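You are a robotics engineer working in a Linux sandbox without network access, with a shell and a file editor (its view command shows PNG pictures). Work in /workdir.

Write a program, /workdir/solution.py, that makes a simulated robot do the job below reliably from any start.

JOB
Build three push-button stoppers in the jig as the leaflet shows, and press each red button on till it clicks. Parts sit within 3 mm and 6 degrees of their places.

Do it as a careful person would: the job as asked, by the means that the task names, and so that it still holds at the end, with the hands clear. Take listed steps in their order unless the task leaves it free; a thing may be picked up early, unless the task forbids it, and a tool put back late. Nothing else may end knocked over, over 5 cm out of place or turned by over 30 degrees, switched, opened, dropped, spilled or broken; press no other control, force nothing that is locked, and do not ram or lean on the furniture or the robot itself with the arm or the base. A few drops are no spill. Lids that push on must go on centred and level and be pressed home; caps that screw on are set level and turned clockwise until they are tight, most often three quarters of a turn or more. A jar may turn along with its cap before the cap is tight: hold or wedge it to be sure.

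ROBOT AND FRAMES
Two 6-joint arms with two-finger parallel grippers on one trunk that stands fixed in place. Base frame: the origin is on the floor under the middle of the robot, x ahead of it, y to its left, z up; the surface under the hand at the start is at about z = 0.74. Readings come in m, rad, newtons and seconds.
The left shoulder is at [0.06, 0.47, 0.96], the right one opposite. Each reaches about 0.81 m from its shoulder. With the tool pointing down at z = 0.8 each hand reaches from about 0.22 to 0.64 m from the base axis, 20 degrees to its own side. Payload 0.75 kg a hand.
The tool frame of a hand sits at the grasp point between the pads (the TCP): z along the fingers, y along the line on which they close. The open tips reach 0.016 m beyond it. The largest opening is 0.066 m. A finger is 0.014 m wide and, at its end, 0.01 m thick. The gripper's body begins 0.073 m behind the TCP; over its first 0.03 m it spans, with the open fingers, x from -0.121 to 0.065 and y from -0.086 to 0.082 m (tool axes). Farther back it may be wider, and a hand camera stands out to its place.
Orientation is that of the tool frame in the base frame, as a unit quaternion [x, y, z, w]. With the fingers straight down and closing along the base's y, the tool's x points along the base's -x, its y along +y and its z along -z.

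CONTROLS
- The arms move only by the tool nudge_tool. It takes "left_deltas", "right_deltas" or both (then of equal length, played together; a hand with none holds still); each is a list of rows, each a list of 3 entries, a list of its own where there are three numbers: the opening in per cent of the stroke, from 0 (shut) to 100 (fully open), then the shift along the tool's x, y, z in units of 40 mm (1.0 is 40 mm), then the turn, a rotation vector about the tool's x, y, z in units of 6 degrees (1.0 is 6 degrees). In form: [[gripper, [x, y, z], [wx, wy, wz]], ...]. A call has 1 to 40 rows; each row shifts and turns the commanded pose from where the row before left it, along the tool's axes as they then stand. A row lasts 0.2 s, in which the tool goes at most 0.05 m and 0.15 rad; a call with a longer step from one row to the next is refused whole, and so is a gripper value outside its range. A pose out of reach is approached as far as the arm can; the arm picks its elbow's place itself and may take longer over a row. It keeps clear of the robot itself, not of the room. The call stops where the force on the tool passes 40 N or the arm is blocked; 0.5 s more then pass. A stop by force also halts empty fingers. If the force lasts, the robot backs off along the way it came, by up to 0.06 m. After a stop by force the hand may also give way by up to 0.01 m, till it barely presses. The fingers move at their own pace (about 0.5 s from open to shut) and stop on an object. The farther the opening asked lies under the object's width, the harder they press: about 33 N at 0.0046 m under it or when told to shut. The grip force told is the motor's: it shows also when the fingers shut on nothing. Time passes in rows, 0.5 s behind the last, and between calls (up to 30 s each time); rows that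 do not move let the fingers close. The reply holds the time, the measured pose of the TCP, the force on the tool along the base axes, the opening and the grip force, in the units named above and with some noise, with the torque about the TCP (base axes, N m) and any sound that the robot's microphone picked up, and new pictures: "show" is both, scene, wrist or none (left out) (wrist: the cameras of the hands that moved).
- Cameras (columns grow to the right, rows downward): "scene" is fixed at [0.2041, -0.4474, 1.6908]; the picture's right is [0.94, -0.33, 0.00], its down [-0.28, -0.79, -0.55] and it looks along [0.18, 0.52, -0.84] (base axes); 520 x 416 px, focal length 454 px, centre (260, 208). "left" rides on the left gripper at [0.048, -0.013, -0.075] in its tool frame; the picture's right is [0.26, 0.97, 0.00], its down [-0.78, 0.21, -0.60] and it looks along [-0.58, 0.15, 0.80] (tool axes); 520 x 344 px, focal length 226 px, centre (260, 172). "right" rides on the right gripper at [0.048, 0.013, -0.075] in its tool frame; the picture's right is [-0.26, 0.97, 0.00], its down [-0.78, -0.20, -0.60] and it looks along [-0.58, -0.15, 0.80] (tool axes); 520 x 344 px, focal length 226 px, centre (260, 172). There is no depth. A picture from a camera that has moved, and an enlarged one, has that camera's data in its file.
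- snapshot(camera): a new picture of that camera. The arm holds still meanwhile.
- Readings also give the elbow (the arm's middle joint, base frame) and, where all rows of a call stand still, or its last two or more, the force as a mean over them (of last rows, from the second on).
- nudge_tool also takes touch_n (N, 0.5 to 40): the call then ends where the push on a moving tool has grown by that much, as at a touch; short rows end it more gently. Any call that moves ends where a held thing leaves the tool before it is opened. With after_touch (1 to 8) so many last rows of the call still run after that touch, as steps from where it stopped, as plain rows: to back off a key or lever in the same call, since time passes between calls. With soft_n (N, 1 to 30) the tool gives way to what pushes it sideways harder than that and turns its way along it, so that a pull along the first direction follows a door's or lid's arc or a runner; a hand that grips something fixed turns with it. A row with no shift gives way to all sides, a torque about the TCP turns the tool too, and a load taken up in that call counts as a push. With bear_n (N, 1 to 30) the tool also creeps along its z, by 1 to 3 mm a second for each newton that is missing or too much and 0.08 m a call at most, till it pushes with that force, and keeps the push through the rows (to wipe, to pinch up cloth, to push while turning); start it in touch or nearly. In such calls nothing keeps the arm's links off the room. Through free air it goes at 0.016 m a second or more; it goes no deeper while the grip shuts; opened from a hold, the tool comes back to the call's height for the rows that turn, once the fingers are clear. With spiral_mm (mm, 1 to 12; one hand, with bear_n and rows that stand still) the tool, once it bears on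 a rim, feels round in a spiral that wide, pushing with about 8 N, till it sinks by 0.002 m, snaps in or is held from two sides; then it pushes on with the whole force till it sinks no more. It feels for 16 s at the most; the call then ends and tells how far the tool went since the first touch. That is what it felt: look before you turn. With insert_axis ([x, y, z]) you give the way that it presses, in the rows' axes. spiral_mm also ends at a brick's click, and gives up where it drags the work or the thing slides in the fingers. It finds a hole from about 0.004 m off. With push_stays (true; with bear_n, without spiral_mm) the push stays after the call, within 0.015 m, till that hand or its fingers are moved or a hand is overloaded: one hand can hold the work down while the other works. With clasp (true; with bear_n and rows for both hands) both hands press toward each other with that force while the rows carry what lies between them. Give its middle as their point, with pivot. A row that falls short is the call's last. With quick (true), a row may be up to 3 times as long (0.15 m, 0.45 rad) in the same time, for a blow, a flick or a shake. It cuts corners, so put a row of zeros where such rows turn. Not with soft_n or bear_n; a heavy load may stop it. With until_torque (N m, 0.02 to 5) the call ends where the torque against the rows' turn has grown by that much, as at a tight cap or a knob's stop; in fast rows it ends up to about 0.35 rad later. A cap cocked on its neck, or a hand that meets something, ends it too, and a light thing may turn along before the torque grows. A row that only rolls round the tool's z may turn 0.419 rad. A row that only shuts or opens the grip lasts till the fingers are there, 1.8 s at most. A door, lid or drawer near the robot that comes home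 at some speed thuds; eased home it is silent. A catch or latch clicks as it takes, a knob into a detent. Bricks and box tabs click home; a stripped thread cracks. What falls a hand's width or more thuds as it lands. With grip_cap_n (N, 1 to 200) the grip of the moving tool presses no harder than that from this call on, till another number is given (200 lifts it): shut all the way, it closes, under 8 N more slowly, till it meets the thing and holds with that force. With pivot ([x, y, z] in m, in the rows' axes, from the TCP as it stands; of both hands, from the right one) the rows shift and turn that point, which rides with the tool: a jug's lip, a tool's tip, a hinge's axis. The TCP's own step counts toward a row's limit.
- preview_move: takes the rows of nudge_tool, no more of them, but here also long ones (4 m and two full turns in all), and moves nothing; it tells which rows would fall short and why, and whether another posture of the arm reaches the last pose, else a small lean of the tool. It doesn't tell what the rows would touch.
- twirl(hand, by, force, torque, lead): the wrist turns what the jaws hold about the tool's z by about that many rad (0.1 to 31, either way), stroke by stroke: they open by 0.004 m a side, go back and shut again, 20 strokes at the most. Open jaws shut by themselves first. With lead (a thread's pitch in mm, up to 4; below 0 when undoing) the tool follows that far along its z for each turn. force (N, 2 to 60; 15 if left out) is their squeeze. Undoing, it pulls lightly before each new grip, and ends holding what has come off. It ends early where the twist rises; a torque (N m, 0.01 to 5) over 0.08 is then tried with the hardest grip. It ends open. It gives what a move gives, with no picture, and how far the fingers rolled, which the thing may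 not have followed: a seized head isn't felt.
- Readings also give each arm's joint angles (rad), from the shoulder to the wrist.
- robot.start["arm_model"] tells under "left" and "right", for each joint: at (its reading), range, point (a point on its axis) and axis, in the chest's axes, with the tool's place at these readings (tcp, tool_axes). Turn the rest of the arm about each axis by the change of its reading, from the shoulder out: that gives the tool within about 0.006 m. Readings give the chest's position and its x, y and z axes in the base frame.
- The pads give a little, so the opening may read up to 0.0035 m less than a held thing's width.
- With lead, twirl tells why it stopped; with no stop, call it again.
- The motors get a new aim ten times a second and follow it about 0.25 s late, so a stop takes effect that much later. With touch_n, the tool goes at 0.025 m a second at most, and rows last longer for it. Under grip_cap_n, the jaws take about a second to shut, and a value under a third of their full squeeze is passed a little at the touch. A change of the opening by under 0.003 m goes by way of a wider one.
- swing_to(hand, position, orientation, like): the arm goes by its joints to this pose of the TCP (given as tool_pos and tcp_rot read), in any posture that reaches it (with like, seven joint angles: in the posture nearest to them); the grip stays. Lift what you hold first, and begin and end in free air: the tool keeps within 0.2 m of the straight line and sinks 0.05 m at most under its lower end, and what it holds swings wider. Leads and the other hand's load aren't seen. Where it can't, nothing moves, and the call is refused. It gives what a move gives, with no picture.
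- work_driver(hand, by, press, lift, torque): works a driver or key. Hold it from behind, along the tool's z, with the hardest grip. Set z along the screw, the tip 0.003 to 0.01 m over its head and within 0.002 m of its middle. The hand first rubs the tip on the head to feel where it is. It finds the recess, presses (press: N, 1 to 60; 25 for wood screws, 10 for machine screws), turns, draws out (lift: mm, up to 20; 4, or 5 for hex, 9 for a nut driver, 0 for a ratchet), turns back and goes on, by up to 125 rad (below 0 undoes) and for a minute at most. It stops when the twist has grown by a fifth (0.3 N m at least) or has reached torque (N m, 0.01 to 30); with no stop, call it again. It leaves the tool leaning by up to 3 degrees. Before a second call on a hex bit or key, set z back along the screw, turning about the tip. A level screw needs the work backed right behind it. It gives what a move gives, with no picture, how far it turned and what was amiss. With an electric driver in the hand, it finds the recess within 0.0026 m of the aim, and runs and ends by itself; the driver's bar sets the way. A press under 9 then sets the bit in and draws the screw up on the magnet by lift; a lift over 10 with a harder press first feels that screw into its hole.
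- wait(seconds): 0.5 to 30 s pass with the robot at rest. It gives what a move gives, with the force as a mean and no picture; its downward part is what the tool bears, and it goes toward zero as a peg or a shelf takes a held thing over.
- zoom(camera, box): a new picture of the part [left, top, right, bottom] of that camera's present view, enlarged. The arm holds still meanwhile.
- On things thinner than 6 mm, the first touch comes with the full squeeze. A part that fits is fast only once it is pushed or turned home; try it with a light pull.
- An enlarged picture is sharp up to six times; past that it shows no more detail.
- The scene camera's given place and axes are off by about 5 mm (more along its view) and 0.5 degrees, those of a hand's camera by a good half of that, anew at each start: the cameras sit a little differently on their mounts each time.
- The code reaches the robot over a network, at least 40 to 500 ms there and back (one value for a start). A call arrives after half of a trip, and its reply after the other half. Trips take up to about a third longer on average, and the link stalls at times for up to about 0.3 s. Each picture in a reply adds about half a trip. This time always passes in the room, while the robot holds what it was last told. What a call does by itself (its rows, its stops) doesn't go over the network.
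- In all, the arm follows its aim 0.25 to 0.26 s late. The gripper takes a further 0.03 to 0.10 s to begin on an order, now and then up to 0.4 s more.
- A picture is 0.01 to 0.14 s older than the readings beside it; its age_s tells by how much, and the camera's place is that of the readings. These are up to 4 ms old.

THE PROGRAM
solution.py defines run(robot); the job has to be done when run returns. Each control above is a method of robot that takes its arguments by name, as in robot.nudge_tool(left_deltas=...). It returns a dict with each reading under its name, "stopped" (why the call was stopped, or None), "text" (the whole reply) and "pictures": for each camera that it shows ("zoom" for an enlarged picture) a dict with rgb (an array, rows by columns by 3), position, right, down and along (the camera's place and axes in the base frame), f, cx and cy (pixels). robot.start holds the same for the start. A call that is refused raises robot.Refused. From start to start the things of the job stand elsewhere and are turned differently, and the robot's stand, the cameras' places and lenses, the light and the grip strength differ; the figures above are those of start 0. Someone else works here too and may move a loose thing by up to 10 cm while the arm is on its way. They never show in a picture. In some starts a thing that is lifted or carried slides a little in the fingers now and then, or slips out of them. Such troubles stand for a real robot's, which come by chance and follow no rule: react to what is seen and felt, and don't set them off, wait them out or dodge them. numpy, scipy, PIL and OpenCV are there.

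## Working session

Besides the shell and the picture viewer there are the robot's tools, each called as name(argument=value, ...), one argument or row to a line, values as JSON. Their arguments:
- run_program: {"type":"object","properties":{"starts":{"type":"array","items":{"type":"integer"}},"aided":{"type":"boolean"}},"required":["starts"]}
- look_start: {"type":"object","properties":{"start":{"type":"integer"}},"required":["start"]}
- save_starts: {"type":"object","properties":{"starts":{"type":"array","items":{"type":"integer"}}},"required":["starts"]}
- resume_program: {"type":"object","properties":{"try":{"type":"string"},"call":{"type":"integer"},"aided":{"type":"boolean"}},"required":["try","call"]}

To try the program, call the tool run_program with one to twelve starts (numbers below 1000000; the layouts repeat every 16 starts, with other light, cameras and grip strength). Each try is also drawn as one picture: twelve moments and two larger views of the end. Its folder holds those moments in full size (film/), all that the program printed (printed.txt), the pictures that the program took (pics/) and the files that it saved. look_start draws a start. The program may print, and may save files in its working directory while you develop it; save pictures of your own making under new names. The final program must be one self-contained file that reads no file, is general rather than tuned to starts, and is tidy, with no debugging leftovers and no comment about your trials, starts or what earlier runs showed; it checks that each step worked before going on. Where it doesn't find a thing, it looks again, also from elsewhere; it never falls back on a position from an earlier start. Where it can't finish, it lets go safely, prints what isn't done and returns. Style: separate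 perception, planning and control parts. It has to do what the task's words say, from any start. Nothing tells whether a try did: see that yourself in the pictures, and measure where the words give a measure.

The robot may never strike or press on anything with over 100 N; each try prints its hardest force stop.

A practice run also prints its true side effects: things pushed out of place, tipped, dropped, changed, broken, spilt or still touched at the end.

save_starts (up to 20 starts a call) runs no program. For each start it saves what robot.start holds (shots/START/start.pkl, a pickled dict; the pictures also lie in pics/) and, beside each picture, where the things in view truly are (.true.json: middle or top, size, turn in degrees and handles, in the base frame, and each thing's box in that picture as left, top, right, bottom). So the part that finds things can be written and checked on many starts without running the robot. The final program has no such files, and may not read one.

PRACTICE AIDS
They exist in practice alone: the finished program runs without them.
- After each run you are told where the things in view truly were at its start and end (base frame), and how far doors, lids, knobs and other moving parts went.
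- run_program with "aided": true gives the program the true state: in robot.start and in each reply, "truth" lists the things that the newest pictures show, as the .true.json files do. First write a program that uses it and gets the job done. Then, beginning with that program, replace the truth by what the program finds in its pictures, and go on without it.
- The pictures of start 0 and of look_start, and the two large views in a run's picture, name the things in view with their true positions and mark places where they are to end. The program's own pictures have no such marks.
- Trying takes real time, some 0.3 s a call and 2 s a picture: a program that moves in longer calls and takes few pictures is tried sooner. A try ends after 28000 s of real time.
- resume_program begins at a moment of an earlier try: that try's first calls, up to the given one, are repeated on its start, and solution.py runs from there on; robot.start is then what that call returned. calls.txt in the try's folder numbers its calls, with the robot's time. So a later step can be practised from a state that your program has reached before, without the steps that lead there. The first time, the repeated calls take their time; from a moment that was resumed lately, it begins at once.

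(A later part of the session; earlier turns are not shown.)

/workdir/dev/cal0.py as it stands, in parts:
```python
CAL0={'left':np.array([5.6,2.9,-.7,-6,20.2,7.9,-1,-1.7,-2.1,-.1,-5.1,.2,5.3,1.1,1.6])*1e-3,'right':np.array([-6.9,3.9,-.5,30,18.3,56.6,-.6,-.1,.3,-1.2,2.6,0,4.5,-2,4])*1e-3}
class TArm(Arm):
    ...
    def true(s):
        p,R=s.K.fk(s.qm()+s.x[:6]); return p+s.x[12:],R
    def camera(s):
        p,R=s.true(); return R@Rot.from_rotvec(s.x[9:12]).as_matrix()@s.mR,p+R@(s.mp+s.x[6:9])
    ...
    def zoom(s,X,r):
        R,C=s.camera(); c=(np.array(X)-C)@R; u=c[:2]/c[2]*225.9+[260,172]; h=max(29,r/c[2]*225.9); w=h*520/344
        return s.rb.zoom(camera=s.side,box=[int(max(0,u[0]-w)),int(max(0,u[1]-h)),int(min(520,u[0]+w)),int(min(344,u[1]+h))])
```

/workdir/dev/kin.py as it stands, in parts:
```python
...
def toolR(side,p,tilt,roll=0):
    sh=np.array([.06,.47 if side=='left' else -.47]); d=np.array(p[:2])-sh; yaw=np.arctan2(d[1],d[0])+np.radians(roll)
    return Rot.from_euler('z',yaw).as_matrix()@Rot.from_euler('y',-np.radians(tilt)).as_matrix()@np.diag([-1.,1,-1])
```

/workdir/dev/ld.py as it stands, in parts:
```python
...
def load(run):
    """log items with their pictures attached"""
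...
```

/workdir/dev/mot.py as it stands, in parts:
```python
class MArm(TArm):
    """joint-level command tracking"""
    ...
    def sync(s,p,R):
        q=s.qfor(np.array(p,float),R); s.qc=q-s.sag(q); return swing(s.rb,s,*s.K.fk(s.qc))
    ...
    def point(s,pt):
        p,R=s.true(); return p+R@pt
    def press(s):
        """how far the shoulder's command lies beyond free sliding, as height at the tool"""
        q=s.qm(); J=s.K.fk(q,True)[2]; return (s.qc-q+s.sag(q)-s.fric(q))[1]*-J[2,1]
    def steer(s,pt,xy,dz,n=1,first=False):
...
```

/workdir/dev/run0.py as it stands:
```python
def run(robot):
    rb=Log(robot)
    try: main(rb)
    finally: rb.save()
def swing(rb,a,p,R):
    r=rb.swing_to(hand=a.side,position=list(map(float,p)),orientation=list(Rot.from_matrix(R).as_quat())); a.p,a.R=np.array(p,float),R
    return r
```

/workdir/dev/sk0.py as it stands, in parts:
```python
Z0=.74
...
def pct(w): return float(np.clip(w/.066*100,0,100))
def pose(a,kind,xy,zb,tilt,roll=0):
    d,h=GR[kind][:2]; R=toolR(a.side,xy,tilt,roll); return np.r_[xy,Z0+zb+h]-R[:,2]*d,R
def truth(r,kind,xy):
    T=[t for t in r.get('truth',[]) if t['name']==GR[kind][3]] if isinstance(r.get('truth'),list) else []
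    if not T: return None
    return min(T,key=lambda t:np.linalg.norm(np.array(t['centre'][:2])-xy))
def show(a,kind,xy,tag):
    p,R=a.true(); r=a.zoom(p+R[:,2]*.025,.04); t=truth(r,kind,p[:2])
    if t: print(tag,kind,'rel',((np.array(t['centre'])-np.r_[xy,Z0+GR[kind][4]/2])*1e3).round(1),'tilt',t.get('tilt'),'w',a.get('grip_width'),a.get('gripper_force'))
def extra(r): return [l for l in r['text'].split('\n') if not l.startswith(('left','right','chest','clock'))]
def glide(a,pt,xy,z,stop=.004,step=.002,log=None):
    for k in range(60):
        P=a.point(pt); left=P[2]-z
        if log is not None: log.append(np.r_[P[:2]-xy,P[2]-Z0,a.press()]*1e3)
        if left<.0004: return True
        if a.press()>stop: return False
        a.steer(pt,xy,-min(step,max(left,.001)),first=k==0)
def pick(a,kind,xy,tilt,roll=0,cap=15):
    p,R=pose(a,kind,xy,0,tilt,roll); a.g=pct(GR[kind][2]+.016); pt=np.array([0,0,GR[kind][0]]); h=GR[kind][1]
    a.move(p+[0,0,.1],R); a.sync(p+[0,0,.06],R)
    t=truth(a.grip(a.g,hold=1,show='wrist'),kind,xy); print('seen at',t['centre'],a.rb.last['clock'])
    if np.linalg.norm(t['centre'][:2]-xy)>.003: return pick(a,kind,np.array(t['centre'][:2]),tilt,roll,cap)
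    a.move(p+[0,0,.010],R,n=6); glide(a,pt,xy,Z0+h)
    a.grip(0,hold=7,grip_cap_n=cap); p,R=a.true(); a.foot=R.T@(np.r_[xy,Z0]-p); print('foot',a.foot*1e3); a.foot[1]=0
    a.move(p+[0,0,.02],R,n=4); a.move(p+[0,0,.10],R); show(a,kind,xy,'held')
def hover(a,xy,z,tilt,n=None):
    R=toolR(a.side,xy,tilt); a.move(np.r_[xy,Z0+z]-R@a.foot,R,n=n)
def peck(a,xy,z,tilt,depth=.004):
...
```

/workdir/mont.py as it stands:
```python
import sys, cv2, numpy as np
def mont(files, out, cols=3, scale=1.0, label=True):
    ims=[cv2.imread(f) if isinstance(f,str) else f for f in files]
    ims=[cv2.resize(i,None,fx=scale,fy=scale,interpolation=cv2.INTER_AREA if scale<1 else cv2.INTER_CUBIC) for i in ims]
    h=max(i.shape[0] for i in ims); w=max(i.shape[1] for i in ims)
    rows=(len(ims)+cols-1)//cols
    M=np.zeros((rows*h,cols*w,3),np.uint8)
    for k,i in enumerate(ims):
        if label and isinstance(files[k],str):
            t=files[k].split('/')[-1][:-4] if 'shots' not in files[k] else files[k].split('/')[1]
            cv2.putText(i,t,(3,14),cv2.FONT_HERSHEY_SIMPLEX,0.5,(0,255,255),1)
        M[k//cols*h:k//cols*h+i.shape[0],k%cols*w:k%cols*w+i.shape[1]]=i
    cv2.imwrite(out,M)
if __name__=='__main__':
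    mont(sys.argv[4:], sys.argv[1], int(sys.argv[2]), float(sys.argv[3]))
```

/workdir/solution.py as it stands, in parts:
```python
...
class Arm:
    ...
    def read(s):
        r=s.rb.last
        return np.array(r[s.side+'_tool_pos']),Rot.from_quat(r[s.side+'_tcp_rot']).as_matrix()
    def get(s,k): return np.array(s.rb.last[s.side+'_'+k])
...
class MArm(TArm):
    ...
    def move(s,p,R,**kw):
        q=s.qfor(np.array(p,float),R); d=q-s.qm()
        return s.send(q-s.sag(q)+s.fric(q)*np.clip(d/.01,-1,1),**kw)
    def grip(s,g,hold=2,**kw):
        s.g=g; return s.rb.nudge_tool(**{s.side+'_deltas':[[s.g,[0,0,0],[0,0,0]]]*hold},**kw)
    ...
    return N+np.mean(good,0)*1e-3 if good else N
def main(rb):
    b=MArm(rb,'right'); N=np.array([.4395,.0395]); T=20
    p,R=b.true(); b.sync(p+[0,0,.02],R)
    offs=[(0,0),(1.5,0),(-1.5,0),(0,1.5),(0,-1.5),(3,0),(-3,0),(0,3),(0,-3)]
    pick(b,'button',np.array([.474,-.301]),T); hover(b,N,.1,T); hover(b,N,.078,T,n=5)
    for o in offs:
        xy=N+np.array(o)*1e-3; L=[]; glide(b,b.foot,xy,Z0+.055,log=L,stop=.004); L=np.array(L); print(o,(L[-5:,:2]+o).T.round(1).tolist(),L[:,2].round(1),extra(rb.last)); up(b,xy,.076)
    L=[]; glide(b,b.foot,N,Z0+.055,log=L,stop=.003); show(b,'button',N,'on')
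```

resume_program(
  try="runs/015_start0",
  call=287,
  aided=true,
)

```text
start 0: the program ran to its end; ended at 439 s after 132 calls; force stops 0; side effects: stop valve1 is still touched; picture: runs/017_start0/film.png
truly, at the start (base frame, m): stopper valve middle [0.337, 0.426, 0.765], turned 36.0 degrees; valve seal middle [0.517, 0.176, 0.746], turned -111.0 degrees; stopper body middle [0.41, 0.278, 0.76], turned 9.0 degrees; button spring middle [0.396, -0.154, 0.751], turned -143.0 degrees; stopper valve middle [0.608, 0.211, 0.765], turned -72.0 degrees; valve seal middle [0.664, 0.324, 0.746], turned 94.0 degrees; stopper body middle [0.345, -0.078, 0.76], turned -3.0 degrees; button spring middle [0.558, -0.066, 0.751], turned 16.0 degrees; stopper valve middle [0.603, 0.054, 0.765], turned 33.0 degrees; valve seal middle [0.494, 0.297, 0.746], turned -173.0 degrees; stopper body middle [0.623, -0.222, 0.76], turned 177.0 degrees; button spring middle [0.394, -0.239, 0.751], turned -16.0 degrees; push button middle [0.351, -0.161, 0.746], turned -99.0 degrees; push button middle [0.461, -0.225, 0.746], turned 172.0 degrees; push button middle [0.474, -0.301, 0.746], turned -73.0 degrees
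truly, at the end (base frame, m): stopper valve middle [0.441, 0.041, 0.78], turned 5.0 degrees; valve seal middle [0.517, 0.176, 0.746], turned -111.0 degrees; stopper body middle [0.44, 0.04, 0.782], turned -10.0 degrees; button spring middle [0.441, 0.04, 0.787], turned -127.0 degrees; stopper valve middle [0.608, 0.211, 0.765], turned -72.0 degrees; valve seal middle [0.664, 0.324, 0.746], turned 94.0 degrees; stopper body middle [0.345, -0.078, 0.76], turned -3.0 degrees; button spring middle [0.558, -0.066, 0.751], turned 16.0 degrees; stopper valve middle [0.603, 0.054, 0.765], turned 33.0 degrees; stopper body middle [0.623, -0.222, 0.76], turned 177.0 degrees; button spring middle [0.394, -0.239, 0.751], turned -16.0 degrees; push button middle [0.351, -0.161, 0.746], turned -99.0 degrees; push button middle [0.461, -0.225, 0.746], turned 172.0 degrees; push button middle [0.417, -0.318, 0.746], turned -71.0 degrees; ribbed pressure screw middle [0.375, 0.615, 0.753], turned -90.0 degrees; leaflet middle [0.834, 0.094, 0.873], turned -93.0 degrees
seen at [0.474, -0.301, 0.746] 313.1
foot [ 5.3425 -0.4317 19.2909]
held button rel [-57. -17.   0.] tilt 0 w 0.0002 26.2
(0, 0) [[-0.1, 0.3, 0.5, 0.4, 0.6], [-0.1, 0.0, 0.0, 0.2, 0.5]] [76.8 72.9 71.7 69.4 69.2 67.4 65.6 63.8 63.9 63.9 63.7 63.7] []
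(1.5, 0) [[0.2, 0.5, 3.2, 1.5, 1.6], [-0.9, -0.5, 3.4, 0.5, 0.5]] [75.5 76.4 75.  73.4 70.3 65.9 63.6 63.6 64.8 63.7 63.7] []
(-1.5, 0) [[-0.3, -0.2, -0.3, -0.1, -0.0], [-0.7, -0.5, -0.6, -0.3, -0.2]] [76.3 75.8 70.9 68.5 67.6 68.2 68.1 65.1 64.2 63.3 63.1 63.  62.9] []
(0, 1.5) [[0.6, 0.3, 0.6, 0.5, 0.5], [2.4, 2.1, 2.4, 2.4, 2.2]] [71.8 68.4 67.2 66.4 63.9 63.9 63.9 63.9 63.7 63.7 63.6 63.6] []
(0, -1.5) [[-0.0, 1.5, 1.9, 1.5, 2.6], [-3.5, -1.4, -0.3, -0.5, 0.6]] [77.8 76.7 74.3 71.1 70.  69.7 68.4 63.1 62.8 63.1 64.  63.8 63.9] []
(3, 0) [[2.0, 3.3, 4.6, 3.4, 3.3], [-0.7, 0.9, 2.8, 1.1, 0.9]] [72.1 73.5 69.3 68.  64.2 63.8 64.3 65.  64.3 64.1] []
(-3, 0) [[-2.2, -1.0, -2.9, -3.0, -2.0], [0.9, 2.9, 0.2, 0.2, 1.4]] [75.4 73.2 72.6 70.3 69.5 65.8 62.6 63.4 63.9 62.9 62.8 63.2] []
(0, 3) [[0.4, 1.4, 1.5, 0.0, -0.3], [4.1, 5.2, 5.4, 3.7, 3.2]] [74.2 74.6 73.3 69.8 64.6 64.1 64.4 65.1 65.1 64.1 63.8] []
(0, -3) [[-0.5, -0.5, 0.2, 0.8, 2.1], [-2.7, -2.9, -3.5, -3.0, -1.8]] [73.9 73.7 73.9 70.2 68.  68.4 65.3 63.8 62.7 62.5 63.1] []
on button rel [ -88.5 -200.5    0. ] tilt 0 w 0.0002 25.6
```

```bash
cd /workdir
python3 - <<'EOF'
s=open('dev/sk0.py').read()
s=s.replace("a.grip(0,hold=7,grip_cap_n=cap); ","""a.grip(0,hold=7,grip_cap_n=cap)
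    if a.get('grip_width')<.003:
        a.grip(60); a.move(p+[0,0,.1],R); t=truth(a.grip(a.g,hold=1,show='wrist'),kind,xy); return pick(a,kind,np.array(t['centre'][:2]),tilt,roll,cap)
    """)
open('dev/sk0.py','w').write(s)
m=open('solution.py').read(); m=m[m.index('def main'):]
open('solution.py','w').write(''.join(open('dev/%s.py'%f).read() for f in ('base0','kin','run0','cal0','mot','sk0'))+m)
EOF
```

```text
(no output)
```

resume_program(
  try="runs/015_start0",
  call=287,
  aided=true,
)

```text
start 0: the program ran to its end; ended at 454 s after 143 calls; force stops 0; side effects: stop body1 is still touched; stop button3 is still touched; picture: runs/018_start0/film.png
truly, at the start (base frame, m): stopper valve middle [0.337, 0.426, 0.765], turned 36.0 degrees; valve seal middle [0.517, 0.176, 0.746], turned -111.0 degrees; stopper body middle [0.41, 0.278, 0.76], turned 9.0 degrees; button spring middle [0.396, -0.154, 0.751], turned -143.0 degrees; stopper valve middle [0.608, 0.211, 0.765], turned -72.0 degrees; valve seal middle [0.664, 0.324, 0.746], turned 94.0 degrees; stopper body middle [0.345, -0.078, 0.76], turned -3.0 degrees; button spring middle [0.558, -0.066, 0.751], turned 16.0 degrees; stopper valve middle [0.603, 0.054, 0.765], turned 33.0 degrees; valve seal middle [0.494, 0.297, 0.746], turned -173.0 degrees; stopper body middle [0.623, -0.222, 0.76], turned 177.0 degrees; button spring middle [0.394, -0.239, 0.751], turned -16.0 degrees; push button middle [0.351, -0.161, 0.746], turned -99.0 degrees; push button middle [0.461, -0.225, 0.746], turned 172.0 degrees; push button middle [0.474, -0.301, 0.746], turned -73.0 degrees
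truly, at the end (base frame, m): stopper valve middle [0.441, 0.041, 0.78], turned 9.0 degrees; valve seal middle [0.517, 0.176, 0.746], turned -111.0 degrees; stopper body middle [0.441, 0.041, 0.781], turned -6.0 degrees; button spring middle [0.441, 0.04, 0.786], turned -124.0 degrees; stopper valve middle [0.608, 0.211, 0.765], turned -72.0 degrees; valve seal middle [0.664, 0.324, 0.746], turned 94.0 degrees; stopper body middle [0.345, -0.078, 0.76], turned -3.0 degrees; button spring middle [0.558, -0.066, 0.751], turned 16.0 degrees; stopper valve middle [0.603, 0.054, 0.765], turned 33.0 degrees; stopper body middle [0.623, -0.222, 0.76], turned 177.0 degrees; button spring middle [0.394, -0.239, 0.751], turned -16.0 degrees; push button middle [0.351, -0.161, 0.746], turned -99.0 degrees; push button middle [0.461, -0.225, 0.746], turned 172.0 degrees; push button middle [0.442, 0.042, 0.808], turned -49.0 degrees; ribbed pressure screw middle [0.375, 0.615, 0.753], turned -90.0 degrees; leaflet middle [0.834, 0.094, 0.873], turned -93.0 degrees
seen at [0.474, -0.301, 0.746] 313.1
seen at [0.417, -0.318, 0.746] 332.2
foot [ 4.4501  6.2318 19.9457]
held button rel [  4.  -4. 101.] tilt 0 w 0.0323 12.9
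(0, 0) [[0.3, 1.3, 0.4, -0.1, -0.1], [1.1, 2.2, 1.5, 0.4, 0.3]] [76.  74.6 73.8 72.7 67.7 64.1 64.8 64.9 64.5 63.1 63.2 63.2] []
(1.5, 0) [[2.0, 3.0, 2.5, 2.0, 2.0], [1.3, 2.2, 1.8, 0.9, 1.1]] [74.4 74.6 71.7 68.7 65.9 64.7 64.2 63.8 63.5 63.4 63.2] []
(-1.5, 0) [[-2.1, -2.2, -1.6, -0.8, -0.1], [-1.5, -1.5, -0.7, 0.7, 1.6]] [72.9 73.  67.1 65.5 66.1 64.9 64.4 60.1 60.1 59.8 60.2 60.7] []
(0, 1.5) [[-0.1, 0.6, 1.1, 0.1, 0.3], [1.6, 2.6, 2.9, 1.2, 1.3]] [71.5 72.6 71.9 66.1 61.5 62.1 61.9 61.2 60.  60. ] []
(0, -1.5) [[0.8, -0.3, -0.1, 0.0, 0.4], [-0.3, -2.2, -1.9, -1.4, -0.9]] [72.6 72.8 65.6 64.4 64.2 63.4 61.1 60.1 59.8 59.8 59.9] []
(3, 0) [[3.1, 1.8, 2.3, 1.1, 1.9], [1.0, -0.5, -0.6, 0.0, 1.0]] [76.3 75.6 71.9 69.6 69.7 69.1 67.3 63.9 62.8 60.4 60.6] []
(-3, 0) [[-1.5, -0.7, -1.1, -1.0, -0.9], [-0.4, 0.9, 0.5, 0.7, 0.6]] [73.9 71.3 68.7 66.2 65.7 65.4 62.5 60.1 59.9 60.1 59.8 59.7 59.6] []
(0, 3) [[-0.9, 0.8, 2.5, 0.6, 0.6], [2.3, 3.5, 4.5, 2.0, 1.9]] [73.2 74.5 71.2 71.  70.1 62.6 62.6 61.2 61.9 60.4 60.2] []
(0, -3) [[-0.1, 0.8, -0.1, -0.1, 0.3], [-2.3, -1.1, -1.8, -2.0, -1.3]] [74.6 71.7 68.8 66.2 64.8 63.6 61.9 61.9 59.9 59.9 60. ] []
on button rel [ 2.5  2.5 61. ] tilt 1 w 0.0318 15.5
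```

```bash
cd /workdir && ls runs/018_start0/pics; tail -3 runs/018_start0/calls.txt; python3 mont.py tmp/a.png 2 1.3 $(ls runs/018_start0/pics/*.png | tail -4)
```

```text
332_right.json
332_right.png
344_right.json
344_right.png
347_right.json
347_right.png
359_zoom.json
359_zoom.png
478_zoom.json
478_zoom.png
428 452.6 s nudge_tool
429 453.4 s nudge_tool
430 453.5 s zoom
```

View /workdir/tmp/a.png

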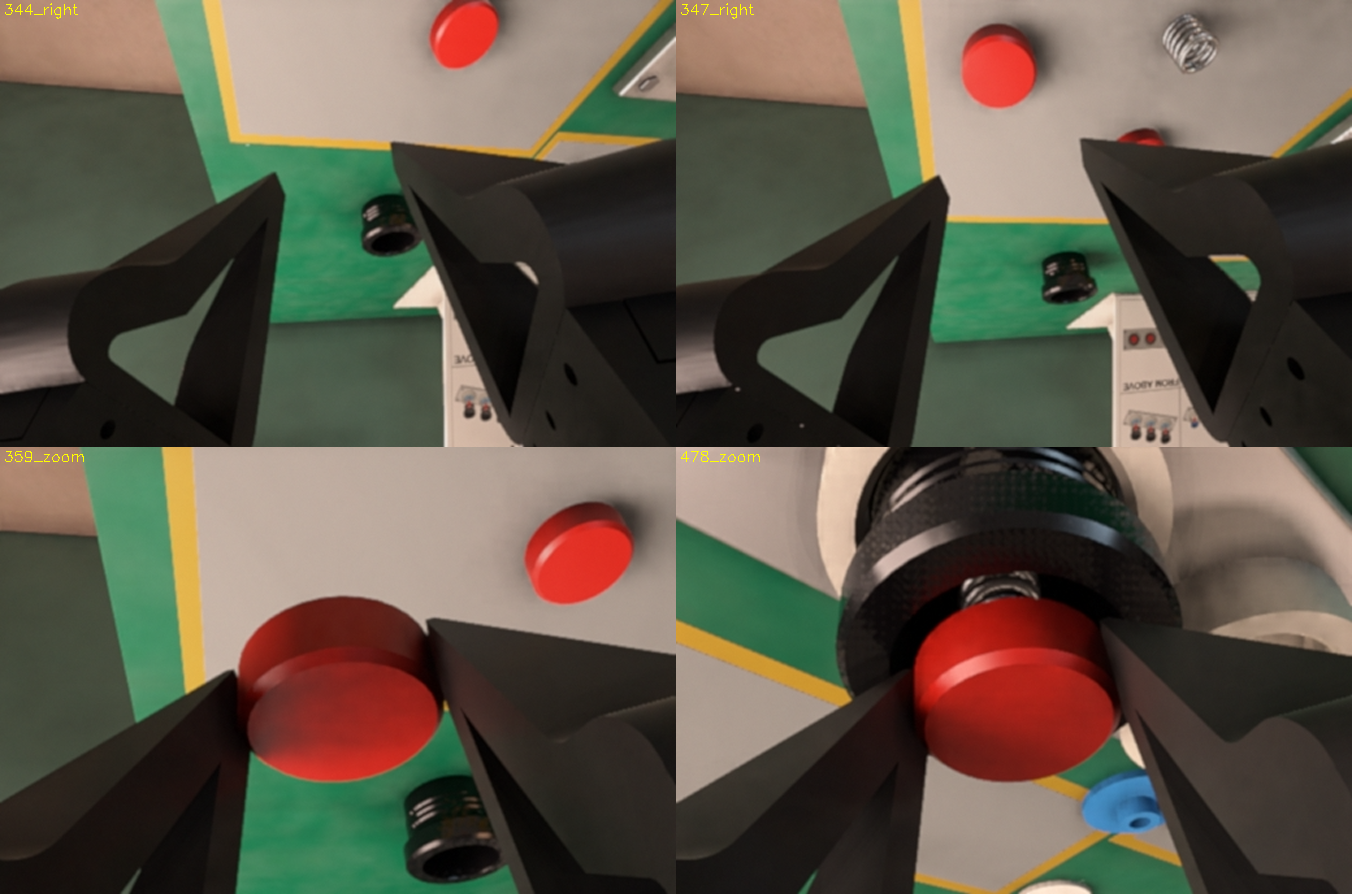

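```bash
cd /workdir && cat dev/base0.py dev/kin.py dev/run0.py dev/cal0.py dev/mot.py dev/sk0.py > solution.py && cat >> solution.py <<'EOF'
def main(rb):
    b=MArm(rb,'right'); N=np.array([.4405,.0405]); T=20
    b.grip(pct(.040),hold=3); print(extra(rb.last)); show(b,'button',N,'open'); p,R=b.true(); b.sync(p+[0,0,.035],R); show(b,'button',N,'left')
    b.grip(0,hold=4,grip_cap_n=200); b.foot=np.array([.005,0,.018]); hover(b,N,.085,T,n=5)
    glide(b,b.foot,N,Z0+.076)
    for k in range(22):
        b.steer(b.foot,N,-.002); print(((b.point(b.foot)-np.r_[N,Z0])*1e3).round(1),round(b.press()*1e3,1),b.get('force'),extra(rb.last))
        if extra(rb.last): break
    show(b,'button',N,'pressed')
    p,R=b.true(); b.move(p+[0,0,.04],R,n=8); show(b,'button',N,'after')
EOF
```

```text
(no output)
```

resume_program(
  try="runs/018_start0",
  call=429,
  aided=true,
)

```text
start 0: the program ran to its end; ended at 470 s after 19 calls; force stops 0; side effects: none; picture: runs/019_start0/film.png
truly, at the start (base frame, m): stopper valve middle [0.337, 0.426, 0.765], turned 36.0 degrees; valve seal middle [0.517, 0.176, 0.746], turned -111.0 degrees; stopper body middle [0.41, 0.278, 0.76], turned 9.0 degrees; button spring middle [0.396, -0.154, 0.751], turned -143.0 degrees; stopper valve middle [0.608, 0.211, 0.765], turned -72.0 degrees; valve seal middle [0.664, 0.324, 0.746], turned 94.0 degrees; stopper body middle [0.345, -0.078, 0.76], turned -3.0 degrees; button spring middle [0.558, -0.066, 0.751], turned 16.0 degrees; stopper valve middle [0.603, 0.054, 0.765], turned 33.0 degrees; valve seal middle [0.494, 0.297, 0.746], turned -173.0 degrees; stopper body middle [0.623, -0.222, 0.76], turned 177.0 degrees; button spring middle [0.394,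 -0.239, 0.751], turned -16.0 degrees; push button middle [0.351, -0.161, 0.746], turned -99.0 degrees; push button middle [0.461, -0.225, 0.746], turned 172.0 degrees; push button middle [0.474, -0.301, 0.746], turned -73.0 degrees
truly, at the end (base frame, m): valve seal middle [0.517, 0.176, 0.746], turned -111.0 degrees; stopper body middle [0.44, 0.04, 0.781], turned -8.0 degrees; stopper valve middle [0.608, 0.211, 0.765], turned -72.0 degrees; valve seal middle [0.664, 0.324, 0.746], turned 94.0 degrees; stopper body middle [0.345, -0.078, 0.76], turned -3.0 degrees; button spring middle [0.558, -0.066, 0.751], turned 16.0 degrees; stopper valve middle [0.603, 0.054, 0.765], turned 33.0 degrees; stopper body middle [0.623, -0.222, 0.76], turned 177.0 degrees; button spring middle [0.394, -0.239, 0.751], turned -16.0 degrees; push button middle [0.351, -0.161, 0.746], turned -99.0 degrees; push button middle [0.461, -0.225, 0.746], turned 172.0 degrees; push button middle [0.44, 0.04, 0.804], turned -41.0 degrees; ribbed pressure screw middle [0.375, 0.615, 0.753], turned -90.0 degrees; leaflet middle [0.834, 0.094, 0.873], turned -93.0 degrees; blue handled key middle [0.59, 0.595, 0.779], turned 0.0 degrees; screw base middle [0.42, 0.74, 0.758], turned -90.0 degrees
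[]
open button rel [ 0.5  0.5 59. ] tilt 0 w 0.0404 0.9
left button rel [-0.5 -0.5 59. ] tilt 0 w 0.0402 0.1
[-0.3 -0.2 72.7] -2.4 [-6.4 -8.9  1.1] []
[ 0.4  0.7 71.7] -3.6 [-11.5 -15.8   3.8] []
[ 1.3  1.9 72.1] -1.7 [-2.1 -1.9  4. ] []
[ 0.5  0.6 71.4] -0.2 [-5.8 -8.1  3.8] []
[ 0.8  1.3 70.7] 1.8 [2.5 3.7 6.2] ['heard: snap']
pressed button rel [ 0.5  1.5 58. ] tilt 1 w 0.0004 23.3
after button rel [-0.5 -0.5 58. ] tilt 0 w 0.0004 23.2
```

```bash
cd /workdir && tail -4 runs/019_start0/calls.txt; cat dev/base0.py dev/kin.py dev/run0.py dev/cal0.py dev/mot.py dev/sk0.py > solution.py && cat >> solution.py <<'EOF'
def main(rb):
    b=MArm(rb,'right'); N=np.array([.4405,.0405]); T=20
    b.grip(pct(.040),hold=3); p,R=b.true(); b.sync(p+[0,0,.035],R)
    b.grip(0,hold=4,grip_cap_n=200); b.foot=np.array([.005,0,.018]); hover(b,N,.085,T,n=5)
    glide(b,b.foot,N,Z0+.076)
    for k in range(14):
        b.steer(b.foot,N,-.002); print(((b.point(b.foot)-np.r_[N,Z0])*1e3).round(1),round(b.press()*1e3,1),b.get('force'),extra(rb.last),[k for k in rb.last if 'hear' in k or 'sound' in k])
    show(b,'button',N,'pressed')
    p,R=b.true(); b.move(p+[0,0,.04],R,n=8); show(b,'button',N,'after')
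    b.grip(pct(.05),hold=3); p,R=pose(b,'button',N,.062,T); b.move(p+[0,0,.01],R); glide(b,np.array([0,0,.012]),N,Z0+.0695); b.grip(0,hold=7,grip_cap_n=15); b.move(p+[0,0,.03],R,n=6)
    for k in ('button','body','valve'): show(b,k,N,'pulled')
EOF
```

```text
445 467.4 s nudge_tool
446 467.5 s zoom
447 469.8 s nudge_tool
448 470.0 s zoom
```

resume_program(
  try="runs/018_start0",
  call=429,
  aided=true,
)

```text
start 0: the program ran to its end; ended at 492 s after 40 calls; force stops 0; side effects: stop button3 is still touched; picture: runs/020_start0/film.png
truly, at the start (base frame, m): stopper valve middle [0.337, 0.426, 0.765], turned 36.0 degrees; valve seal middle [0.517, 0.176, 0.746], turned -111.0 degrees; stopper body middle [0.41, 0.278, 0.76], turned 9.0 degrees; button spring middle [0.396, -0.154, 0.751], turned -143.0 degrees; stopper valve middle [0.608, 0.211, 0.765], turned -72.0 degrees; valve seal middle [0.664, 0.324, 0.746], turned 94.0 degrees; stopper body middle [0.345, -0.078, 0.76], turned -3.0 degrees; button spring middle [0.558, -0.066, 0.751], turned 16.0 degrees; stopper valve middle [0.603, 0.054, 0.765], turned 33.0 degrees; valve seal middle [0.494, 0.297, 0.746], turned -173.0 degrees; stopper body middle [0.623, -0.222, 0.76], turned 177.0 degrees; button spring middle [0.394, -0.239, 0.751], turned -16.0 degrees; push button middle [0.351, -0.161, 0.746], turned -99.0 degrees; push button middle [0.461, -0.225, 0.746], turned 172.0 degrees; push button middle [0.474, -0.301, 0.746], turned -73.0 degrees
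truly, at the end (base frame, m): valve seal middle [0.517, 0.176, 0.746], turned -111.0 degrees; stopper body middle [0.442, 0.042, 0.812], turned -8.0 degrees; button spring middle [0.441, 0.041, 0.817], turned -125.0 degrees; stopper valve middle [0.608, 0.211, 0.765], turned -72.0 degrees; valve seal middle [0.664, 0.324, 0.746], turned 94.0 degrees; stopper body middle [0.345, -0.078, 0.76], turned -3.0 degrees; button spring middle [0.558, -0.066, 0.751], turned 16.0 degrees; stopper valve middle [0.603, 0.054, 0.765], turned 33.0 degrees; stopper body middle [0.623, -0.222, 0.76], turned 177.0 degrees; button spring middle [0.394, -0.239, 0.751], turned -16.0 degrees; push button middle [0.351, -0.161, 0.746], turned -99.0 degrees; push button middle [0.461, -0.225, 0.746], turned 172.0 degrees; push button middle [0.44, 0.04, 0.835], turned -40.0 degrees; ribbed pressure screw middle [0.375, 0.615, 0.753], turned -90.0 degrees; leaflet middle [0.834, 0.094, 0.873], turned -93.0 degrees; blue handled key middle [0.59, 0.595, 0.779], turned 0.0 degrees
[-0.6 -0.  71.8] -6.7 [-10.6 -13.5   1. ] [] []
[-0.2  0.4 71.8] -4.6 [ -7.4 -10.4   1.8] [] []
[ 0.3  0.8 71.7] -3.1 [-5.9 -8.   2.7] [] []
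[ 1.5  2.3 71.6] -1.5 [0.5 1.1 4.3] [] []
[ 0.8  0.3 70.7] -1.2 [ -9.1 -13.6   3.9] ['heard: snap'] ['heard']
[ 1.1  0.8 70.6] -0.2 [-1.3 -1.   4.7] [] []
[ 1.3  1.6 70.2] 1.9 [5.4 7.5 5.8] [] []
[ 1.3  1.3 69.9] 3.5 [-0.8 -1.7  6.8] [] []
[ 1.1  1.5 69.8] 5.3 [3.6 5.8 8.8] [] []
[ 0.5  0.7 70.1] 7.4 [-3.  -4.6  7.7] [] []
[ 0.4  0.7 70.2] 9.1 [-4.3 -6.8  7.7] [] []
[ 0.2  0.9 70. ] 10.9 [-7.4 -8.1  8.9] [] []
[ 0.3  1.1 70. ] 12.4 [-0.3 -0.2 10.3] [] []
[ 0.4  1.2 69.9] 14.6 [-2.9 -4.  11.5] [] []
pressed button rel [-1.5 -1.5 58. ] tilt 1 w 0.0002 23.4
after button rel [-1.5 -0.5 58. ] tilt 0 w 0.0002 23.6
pulled button rel [-0.5 -0.5 89. ] tilt 5 w 0.0321 12.1
pulled body rel [ 1.5  1.5 52.2] tilt 5 w 0.0321 12.1
pulled valve rel [162.5  13.5  -0.3] tilt 0 w 0.0321 12.1
```

```bash
cd /workdir
cat > tmp/mount.py <<'EOF'
import pickle,numpy as np,cv2,sys
sys.path.insert(0,'.')
from mont import mont
from scipy.spatial.transform import Rotation as Rot
np.set_printoptions(precision=2,suppress=True,linewidth=200)
I=[]
for s in range(16):
    st=pickle.load(open(f'shots/{s}/start.pkl','rb')); o=[]
    for side in('left','right'):
        c=st['pictures'][side]; R=Rot.from_quat(st[side+'_tcp_rot']).as_matrix(); p=np.array(st[side+'_tool_pos'])
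        o+=[R.T@(c['position']-p)*1e3,np.degrees(Rot.from_matrix(R.T@np.array([c['right'],c['down'],c['along']]).T).as_rotvec()),round(c['f'],1),c['cx'],c['cy']]
    print(s,*o); I.append(st['pictures']['right']['rgb'][...,::-1].copy())
mont(I,'tmp/a.png',4,.75)
EOF
python3 tmp/mount.py
```

```text
0 [ 47.85 -13.59 -74.91] [-31.23 -23.91  72.49] 225.9 260.0 172.0 [ 48.18  12.27 -75.58] [-25.63 -33.28 100.96] 225.9 260.0 172.0
1 [ 48.65 -13.14 -74.72] [-31.19 -24.    72.38] 225.9 260.0 172.0 [ 48.67  13.08 -75.14] [-25.71 -33.42 100.75] 225.9 260.0 172.0
2 [ 49.13 -12.8  -74.79] [-31.34 -24.08  72.45] 225.9 260.0 172.0 [ 48.6   12.88 -75.43] [-25.83 -33.39 100.78] 225.9 260.0 172.0
3 [ 47.5  -12.79 -74.85] [-31.24 -23.91  72.49] 225.9 260.0 172.0 [ 48.05  12.57 -75.43] [-25.67 -33.16 100.95] 225.9 260.0 172.0
4 [ 48.88 -12.75 -74.61] [-31.26 -24.11  72.36] 225.9 260.0 172.0 [ 48.38  13.12 -75.73] [-25.86 -33.42 100.83] 225.9 260.0 172.0
5 [ 48.37 -13.74 -74.83] [-31.16 -24.05  72.34] 225.9 260.0 172.0 [ 48.89  12.71 -75.96] [-25.78 -33.41 100.78] 225.9 260.0 172.0
6 [ 48.19 -13.6  -74.71] [-31.06 -24.    72.34] 225.9 260.0 172.0 [ 48.51  12.33 -75.32] [-25.72 -33.42 100.77] 225.9 260.0 172.0
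7 [ 49.1  -12.94 -74.86] [-31.29 -23.93  72.43] 225.9 260.0 172.0 [ 48.39  13.03 -75.91] [-25.72 -33.35 100.79] 225.9 260.0 172.0
8 [ 48.77 -13.05 -74.76] [-31.27 -23.97  72.45] 225.9 260.0 172.0 [ 48.08  13.12 -75.48] [-25.74 -33.42 100.89] 225.9 260.0 172.0
9 [ 47.83 -12.94 -75.04] [-31.23 -23.98  72.5 ] 225.9 260.0 172.0 [ 48.24  12.57 -75.65] [-25.74 -33.26 100.86] 225.9 260.0 172.0
10 [ 47.69 -13.34 -74.59] [-31.23 -24.02  72.37] 225.9 260.0 172.0 [ 48.26  12.43 -75.51] [-25.73 -33.35 100.75] 225.9 260.0 172.0
11 [ 47.27 -12.68 -74.61] [-31.16 -24.01  72.37] 225.9 260.0 172.0 [ 48.62  12.64 -75.71] [-25.78 -33.53 100.74] 225.9 260.0 172.0
12 [ 47.84 -13.34 -74.78] [-31.08 -23.9   72.42] 225.9 260.0 172.0 [ 48.61  12.42 -75.86] [-25.68 -33.37 100.84] 225.9 260.0 172.0
13 [ 48.22 -13.15 -74.78] [-31.08 -24.    72.41] 225.9 260.0 172.0 [ 48.46  12.53 -75.52] [-25.7  -33.33 100.81] 225.9 260.0 172.0
14 [ 49.   -12.8  -74.83] [-31.23 -24.    72.34] 225.9 260.0 172.0 [ 48.05  12.96 -75.79] [-25.66 -33.43 100.65] 225.9 260.0 172.0
15 [ 47.53 -12.72 -75.19] [-31.28 -23.98  72.38] 225.9 260.0 172.0 [ 47.88  12.57 -75.59] [-25.75 -33.28 100.89] 225.9 260.0 172.0
```

View /workdir/tmp/a.png

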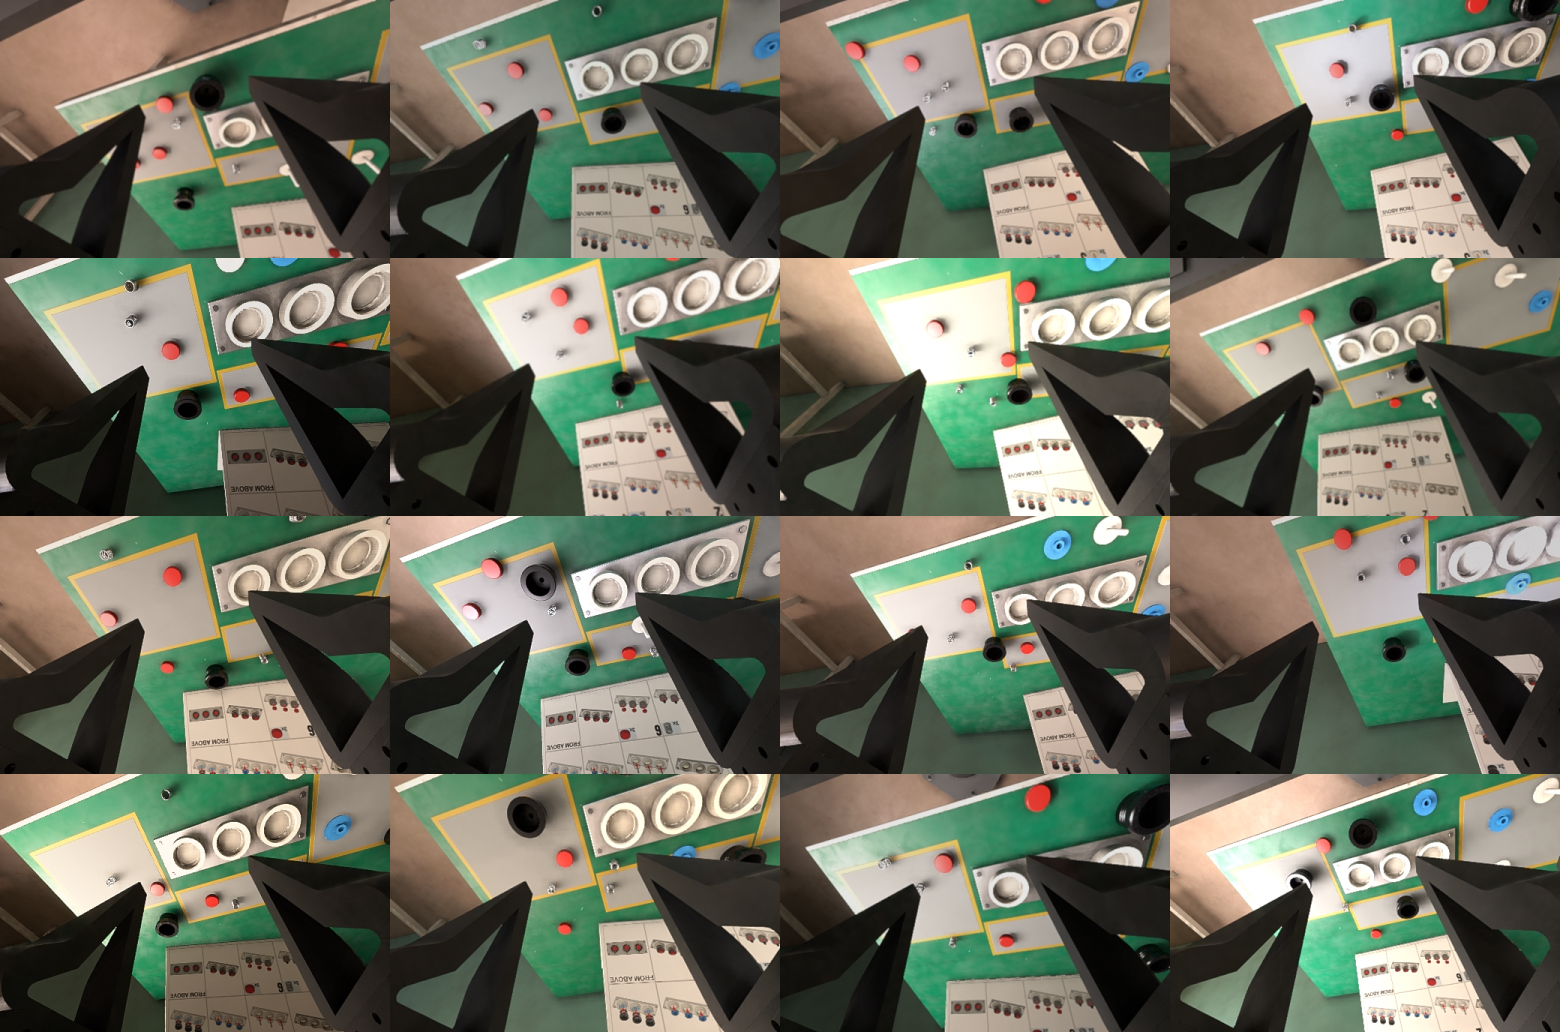

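```bash
cd /workdir && cat > dev/main_survey.py <<'EOF'
def main(rb):
    A={s:MArm(rb,s) for s in ('left','right')}
    def P(side,r,h,z,tilt):
        sg=1 if side=='right' else -1; h=np.radians(h)*sg; p=np.array([.06+r*np.cos(h),-.47*sg+r*np.sin(h),z]); return p,toolR(side,p,tilt)
    for s,a in A.items(): a.x=np.zeros(15); a.sync(*P(s,.24,-10,.98,-20))
    for s,a in A.items():
        for r,h in ((.24,-10),(.24,25),(.24,60),(.42,68),(.44,50),(.44,31),(.44,12),(.42,-8)):
            a.move(*P(s,r,h,.94,-20),hold=1); rb.snapshot(camera=s)
        a.move(*P(s,.36,15,.86,-10))
        for g in (100,30):
            a.grip(g,hold=3); rb.zoom(camera=s,box=[150,55,370,200])
        a.g=100; a.move(*P(s,.24,-10,.98,-20))
EOF
cat dev/base0.py dev/kin.py dev/run0.py dev/cal0.py dev/mot.py dev/main_survey.py > solution.py
```

```text
(no output)
```

run_program(
  starts=[16,17,18,19],
  aided=true,
)

```text
start 16: the program ran to its end; ended at 80 s after 46 calls; force stops 0; side effects: none; picture: runs/021_start16/film.png
truly, at the start (base frame, m): stopper valve middle [0.337, 0.426, 0.765], turned 36.0 degrees; valve seal middle [0.517, 0.176, 0.746], turned -111.0 degrees; stopper body middle [0.41, 0.278, 0.76], turned 9.0 degrees; button spring middle [0.396, -0.154, 0.751], turned -143.0 degrees; stopper valve middle [0.608, 0.211, 0.765], turned -72.0 degrees; valve seal middle [0.664, 0.324, 0.746], turned 94.0 degrees; stopper body middle [0.345, -0.078, 0.76], turned -4.0 degrees; button spring middle [0.558, -0.066, 0.751], turned 16.0 degrees; stopper valve middle [0.603, 0.054, 0.765], turned 33.0 degrees; valve seal middle [0.494, 0.296, 0.746], turned -173.0 degrees; stopper body middle [0.623, -0.222, 0.76], turned 177.0 degrees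; button spring middle [0.394, -0.24, 0.751], turned -16.0 degrees; push button middle [0.351, -0.162, 0.746], turned -99.0 degrees; push button middle [0.461, -0.225, 0.746], turned 172.0 degrees; push button middle [0.474, -0.301, 0.746], turned -73.0 degrees
truly, at the end (base frame, m): stopper valve middle [0.337, 0.426, 0.765], turned 36.0 degrees; valve seal middle [0.517, 0.176, 0.746], turned -111.0 degrees; stopper body middle [0.41, 0.278, 0.76], turned 9.0 degrees; button spring middle [0.396, -0.154, 0.751], turned -143.0 degrees; stopper valve middle [0.608, 0.211, 0.765], turned -72.0 degrees; valve seal middle [0.664, 0.324, 0.746], turned 94.0 degrees; stopper body middle [0.345, -0.078, 0.76], turned -4.0 degrees; button spring middle [0.558, -0.066, 0.751], turned 16.0 degrees; stopper valve middle [0.603, 0.054, 0.765], turned 33.0 degrees; valve seal middle [0.494, 0.296, 0.746], turned -173.0 degrees; stopper body middle [0.623, -0.222, 0.76], turned 177.0 degrees; button spring middle [0.394, -0.24, 0.751], turned -16.0 degrees; push button middle [0.351, -0.162, 0.746], turned -99.0 degrees; push button middle [0.461, -0.225, 0.746], turned 172.0 degrees; push button middle [0.474, -0.301, 0.746], turned -73.0 degrees; ribbed pressure screw middle [0.375, 0.615, 0.753], turned -90.0 degrees

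start 17: the program ran to its end; ended at 69 s after 46 calls; force stops 0; side effects: none; picture: runs/021_start17/film.png
truly, at the start (base frame, m): stopper valve middle [0.479, 0.325, 0.765], turned 140.0 degrees; valve seal middle [0.503, 0.127, 0.746], turned 171.0 degrees; stopper body middle [0.311, 0.159, 0.76], turned -26.0 degrees; button spring middle [0.465, -0.046, 0.751], turned -4.0 degrees; stopper valve middle [0.499, 0.039, 0.765], turned -38.0 degrees; valve seal middle [0.421, 0.18, 0.746], turned -168.0 degrees; stopper body middle [0.499, -0.131, 0.76], turned 119.0 degrees; button spring middle [0.281, -0.117, 0.751], turned -113.0 degrees; stopper valve middle [0.574, 0.068, 0.765], turned 108.0 degrees; valve seal middle [0.332, 0.31, 0.746], turned -133.0 degrees; stopper body middle [0.528, -0.382, 0.76], turned -159.0 degrees; button spring middle [0.271, -0.347, 0.751], turned -24.0 degrees; push button middle [0.452, -0.289, 0.746], turned -95.0 degrees; push button middle [0.4, -0.426, 0.746], turned 117.0 degrees; push button middle [0.335, -0.307, 0.746], turned -124.0 degrees
truly, at the end (base frame, m): stopper valve middle [0.479, 0.325, 0.765], turned 140.0 degrees; valve seal middle [0.503, 0.127, 0.746], turned 171.0 degrees; stopper body middle [0.311, 0.159, 0.76], turned -26.0 degrees; stopper valve middle [0.499, 0.039, 0.765], turned -38.0 degrees; valve seal middle [0.421, 0.18, 0.746], turned -168.0 degrees; stopper body middle [0.499, -0.131, 0.76], turned 119.0 degrees; stopper valve middle [0.574, 0.068, 0.765], turned 108.0 degrees; valve seal middle [0.332, 0.31, 0.746], turned -133.0 degrees; stopper body middle [0.528, -0.382, 0.76], turned -159.0 degrees; button spring middle [0.271, -0.347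, 0.751], turned -24.0 degrees; push button middle [0.452, -0.289, 0.746], turned -95.0 degrees; push button middle [0.4, -0.426, 0.746], turned 117.0 degrees; push button middle [0.335, -0.307, 0.746], turned -124.0 degrees; ribbed pressure screw middle [0.325, 0.515, 0.753], turned -90.0 degrees; screw base middle [0.37, 0.64, 0.758], turned -90.0 degrees; silvered liner middle [0.54, 0.63, 0.829], turned 90.0 degrees

start 18: the program ran to its end; ended at 64 s after 46 calls; force stops 0; side effects: none; picture: runs/021_start18/film.png
truly, at the start (base frame, m): stopper valve middle [0.524, 0.384, 0.765], turned 162.0 degrees; valve seal middle [0.27, 0.181, 0.746], turned 91.0 degrees; stopper body middle [0.462, 0.1, 0.76], turned -16.0 degrees; button spring middle [0.362, -0.147, 0.751], turned 171.0 degrees; stopper valve middle [0.433, 0.347, 0.765], turned 11.0 degrees; valve seal middle [0.344, 0.503, 0.746], turned -147.0 degrees; stopper body middle [0.482, 0.006, 0.76], turned -139.0 degrees; button spring middle [0.471, -0.223, 0.751], turned -115.0 degrees; stopper valve middle [0.532, 0.224, 0.765], turned 70.0 degrees; valve seal middle [0.433, 0.267, 0.746], turned -107.0 degrees; stopper body middle [0.467, -0.129, 0.76], turned -145.0 degrees; button spring middle [0.377, -0.198, 0.751], turned 103.0 degrees; push button middle [0.298, -0.201, 0.746], turned 42.0 degrees; push button middle [0.243, 0.072, 0.746], turned 39.0 degrees; push button middle [0.247, -0.301, 0.746], turned 79.0 degrees; leaflet middle [0.735, 0.094, 0.873], turned -84.0 degrees
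truly, at the end (base frame, m): stopper valve middle [0.524, 0.384, 0.765], turned 162.0 degrees; valve seal middle [0.27, 0.181, 0.746], turned 91.0 degrees; stopper body middle [0.462, 0.1, 0.76], turned -16.0 degrees; button spring middle [0.362, -0.147, 0.751], turned 171.0 degrees; stopper valve middle [0.433, 0.347, 0.765], turned 11.0 degrees; valve seal middle [0.344, 0.503, 0.746], turned -147.0 degrees; stopper body middle [0.482, 0.006, 0.76], turned -139.0 degrees; button spring middle [0.471, -0.223, 0.751], turned -115.0 degrees; stopper valve middle [0.532, 0.224, 0.765], turned 70.0 degrees; valve seal middle [0.433, 0.267, 0.746], turned -107.0 degrees; stopper body middle [0.467, -0.129, 0.76], turned -145.0 degrees; button spring middle [0.377, -0.198, 0.751], turned 103.0 degrees; push button middle [0.298, -0.201, 0.746], turned 42.0 degrees; push button middle [0.243, 0.072, 0.746], turned 39.0 degrees; push button middle [0.247, -0.301, 0.746], turned 79.0 degrees; ribbed pressure screw middle [0.275, 0.665, 0.753], turned -90.0 degrees

start 19: the program ran to its end; ended at 67 s after 46 calls; force stops 0; side effects: none; picture: runs/021_start19/film.png
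truly, at the start (base frame, m): stopper valve middle [0.268, 0.215, 0.765], turned 121.0 degrees; valve seal middle [0.328, 0.319, 0.746], turned 58.0 degrees; stopper body middle [0.5, 0.028, 0.76], turned 75.0 degrees; button spring middle [0.294, -0.188, 0.751], turned 165.0 degrees; stopper valve middle [0.613, 0.359, 0.765], turned 157.0 degrees; valve seal middle [0.491, 0.178, 0.746], turned 65.0 degrees; stopper body middle [0.442, -0.154, 0.76], turned -104.0 degrees; button spring middle [0.444, -0.236, 0.751], turned 160.0 degrees; stopper valve middle [0.336, 0.476, 0.765], turned 36.0 degrees; valve seal middle [0.413, 0.247, 0.746], turned 101.0 degrees; stopper body middle [0.316, 0.123, 0.76], turned 111.0 degrees; button spring middle [0.261, -0.078, 0.751], turned 163.0 degrees; push button middle [0.569, -0.127, 0.746], turned -152.0 degrees; push button middle [0.299, 0.039, 0.746], turned 120.0 degrees; push button middle [0.367, -0.243, 0.746], turned 77.0 degrees; leaflet middle [0.764, -0.006, 0.873], turned -80.0 degrees
truly, at the end (base frame, m): stopper valve middle [0.268, 0.215, 0.765], turned 121.0 degrees; valve seal middle [0.328, 0.319, 0.746], turned 58.0 degrees; stopper body middle [0.5, 0.028, 0.76], turned 75.0 degrees; button spring middle [0.294, -0.188, 0.751], turned 165.0 degrees; stopper valve middle [0.613, 0.359, 0.765], turned 157.0 degrees; valve seal middle [0.491, 0.178, 0.746], turned 65.0 degrees; stopper body middle [0.442, -0.154, 0.76], turned -104.0 degrees; button spring middle [0.444, -0.236, 0.751], turned 160.0 degrees; stopper valve middle [0.336, 0.476, 0.765], turned 36.0 degrees; valve seal middle [0.413, 0.247, 0.746], turned 101.0 degrees; stopper body middle [0.316, 0.123, 0.76], turned 111.0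 degrees; button spring middle [0.261, -0.078, 0.751], turned 163.0 degrees; push button middle [0.569, -0.127, 0.746], turned -152.0 degrees; push button middle [0.299, 0.039, 0.746], turned 120.0 degrees; push button middle [0.367, -0.243, 0.746], turned 77.0 degrees; ribbed pressure screw middle [0.325, 0.615, 0.753], turned -90.0 degrees
```

```bash
cd /workdir; ls runs | tail -4; python3 mont.py tmp/a.png 5 .6 $(ls runs/*_start17/pics/0{0[1-9],[1-9]?}*.png)
```

```text
021_start16
021_start17
021_start18
021_start19
```

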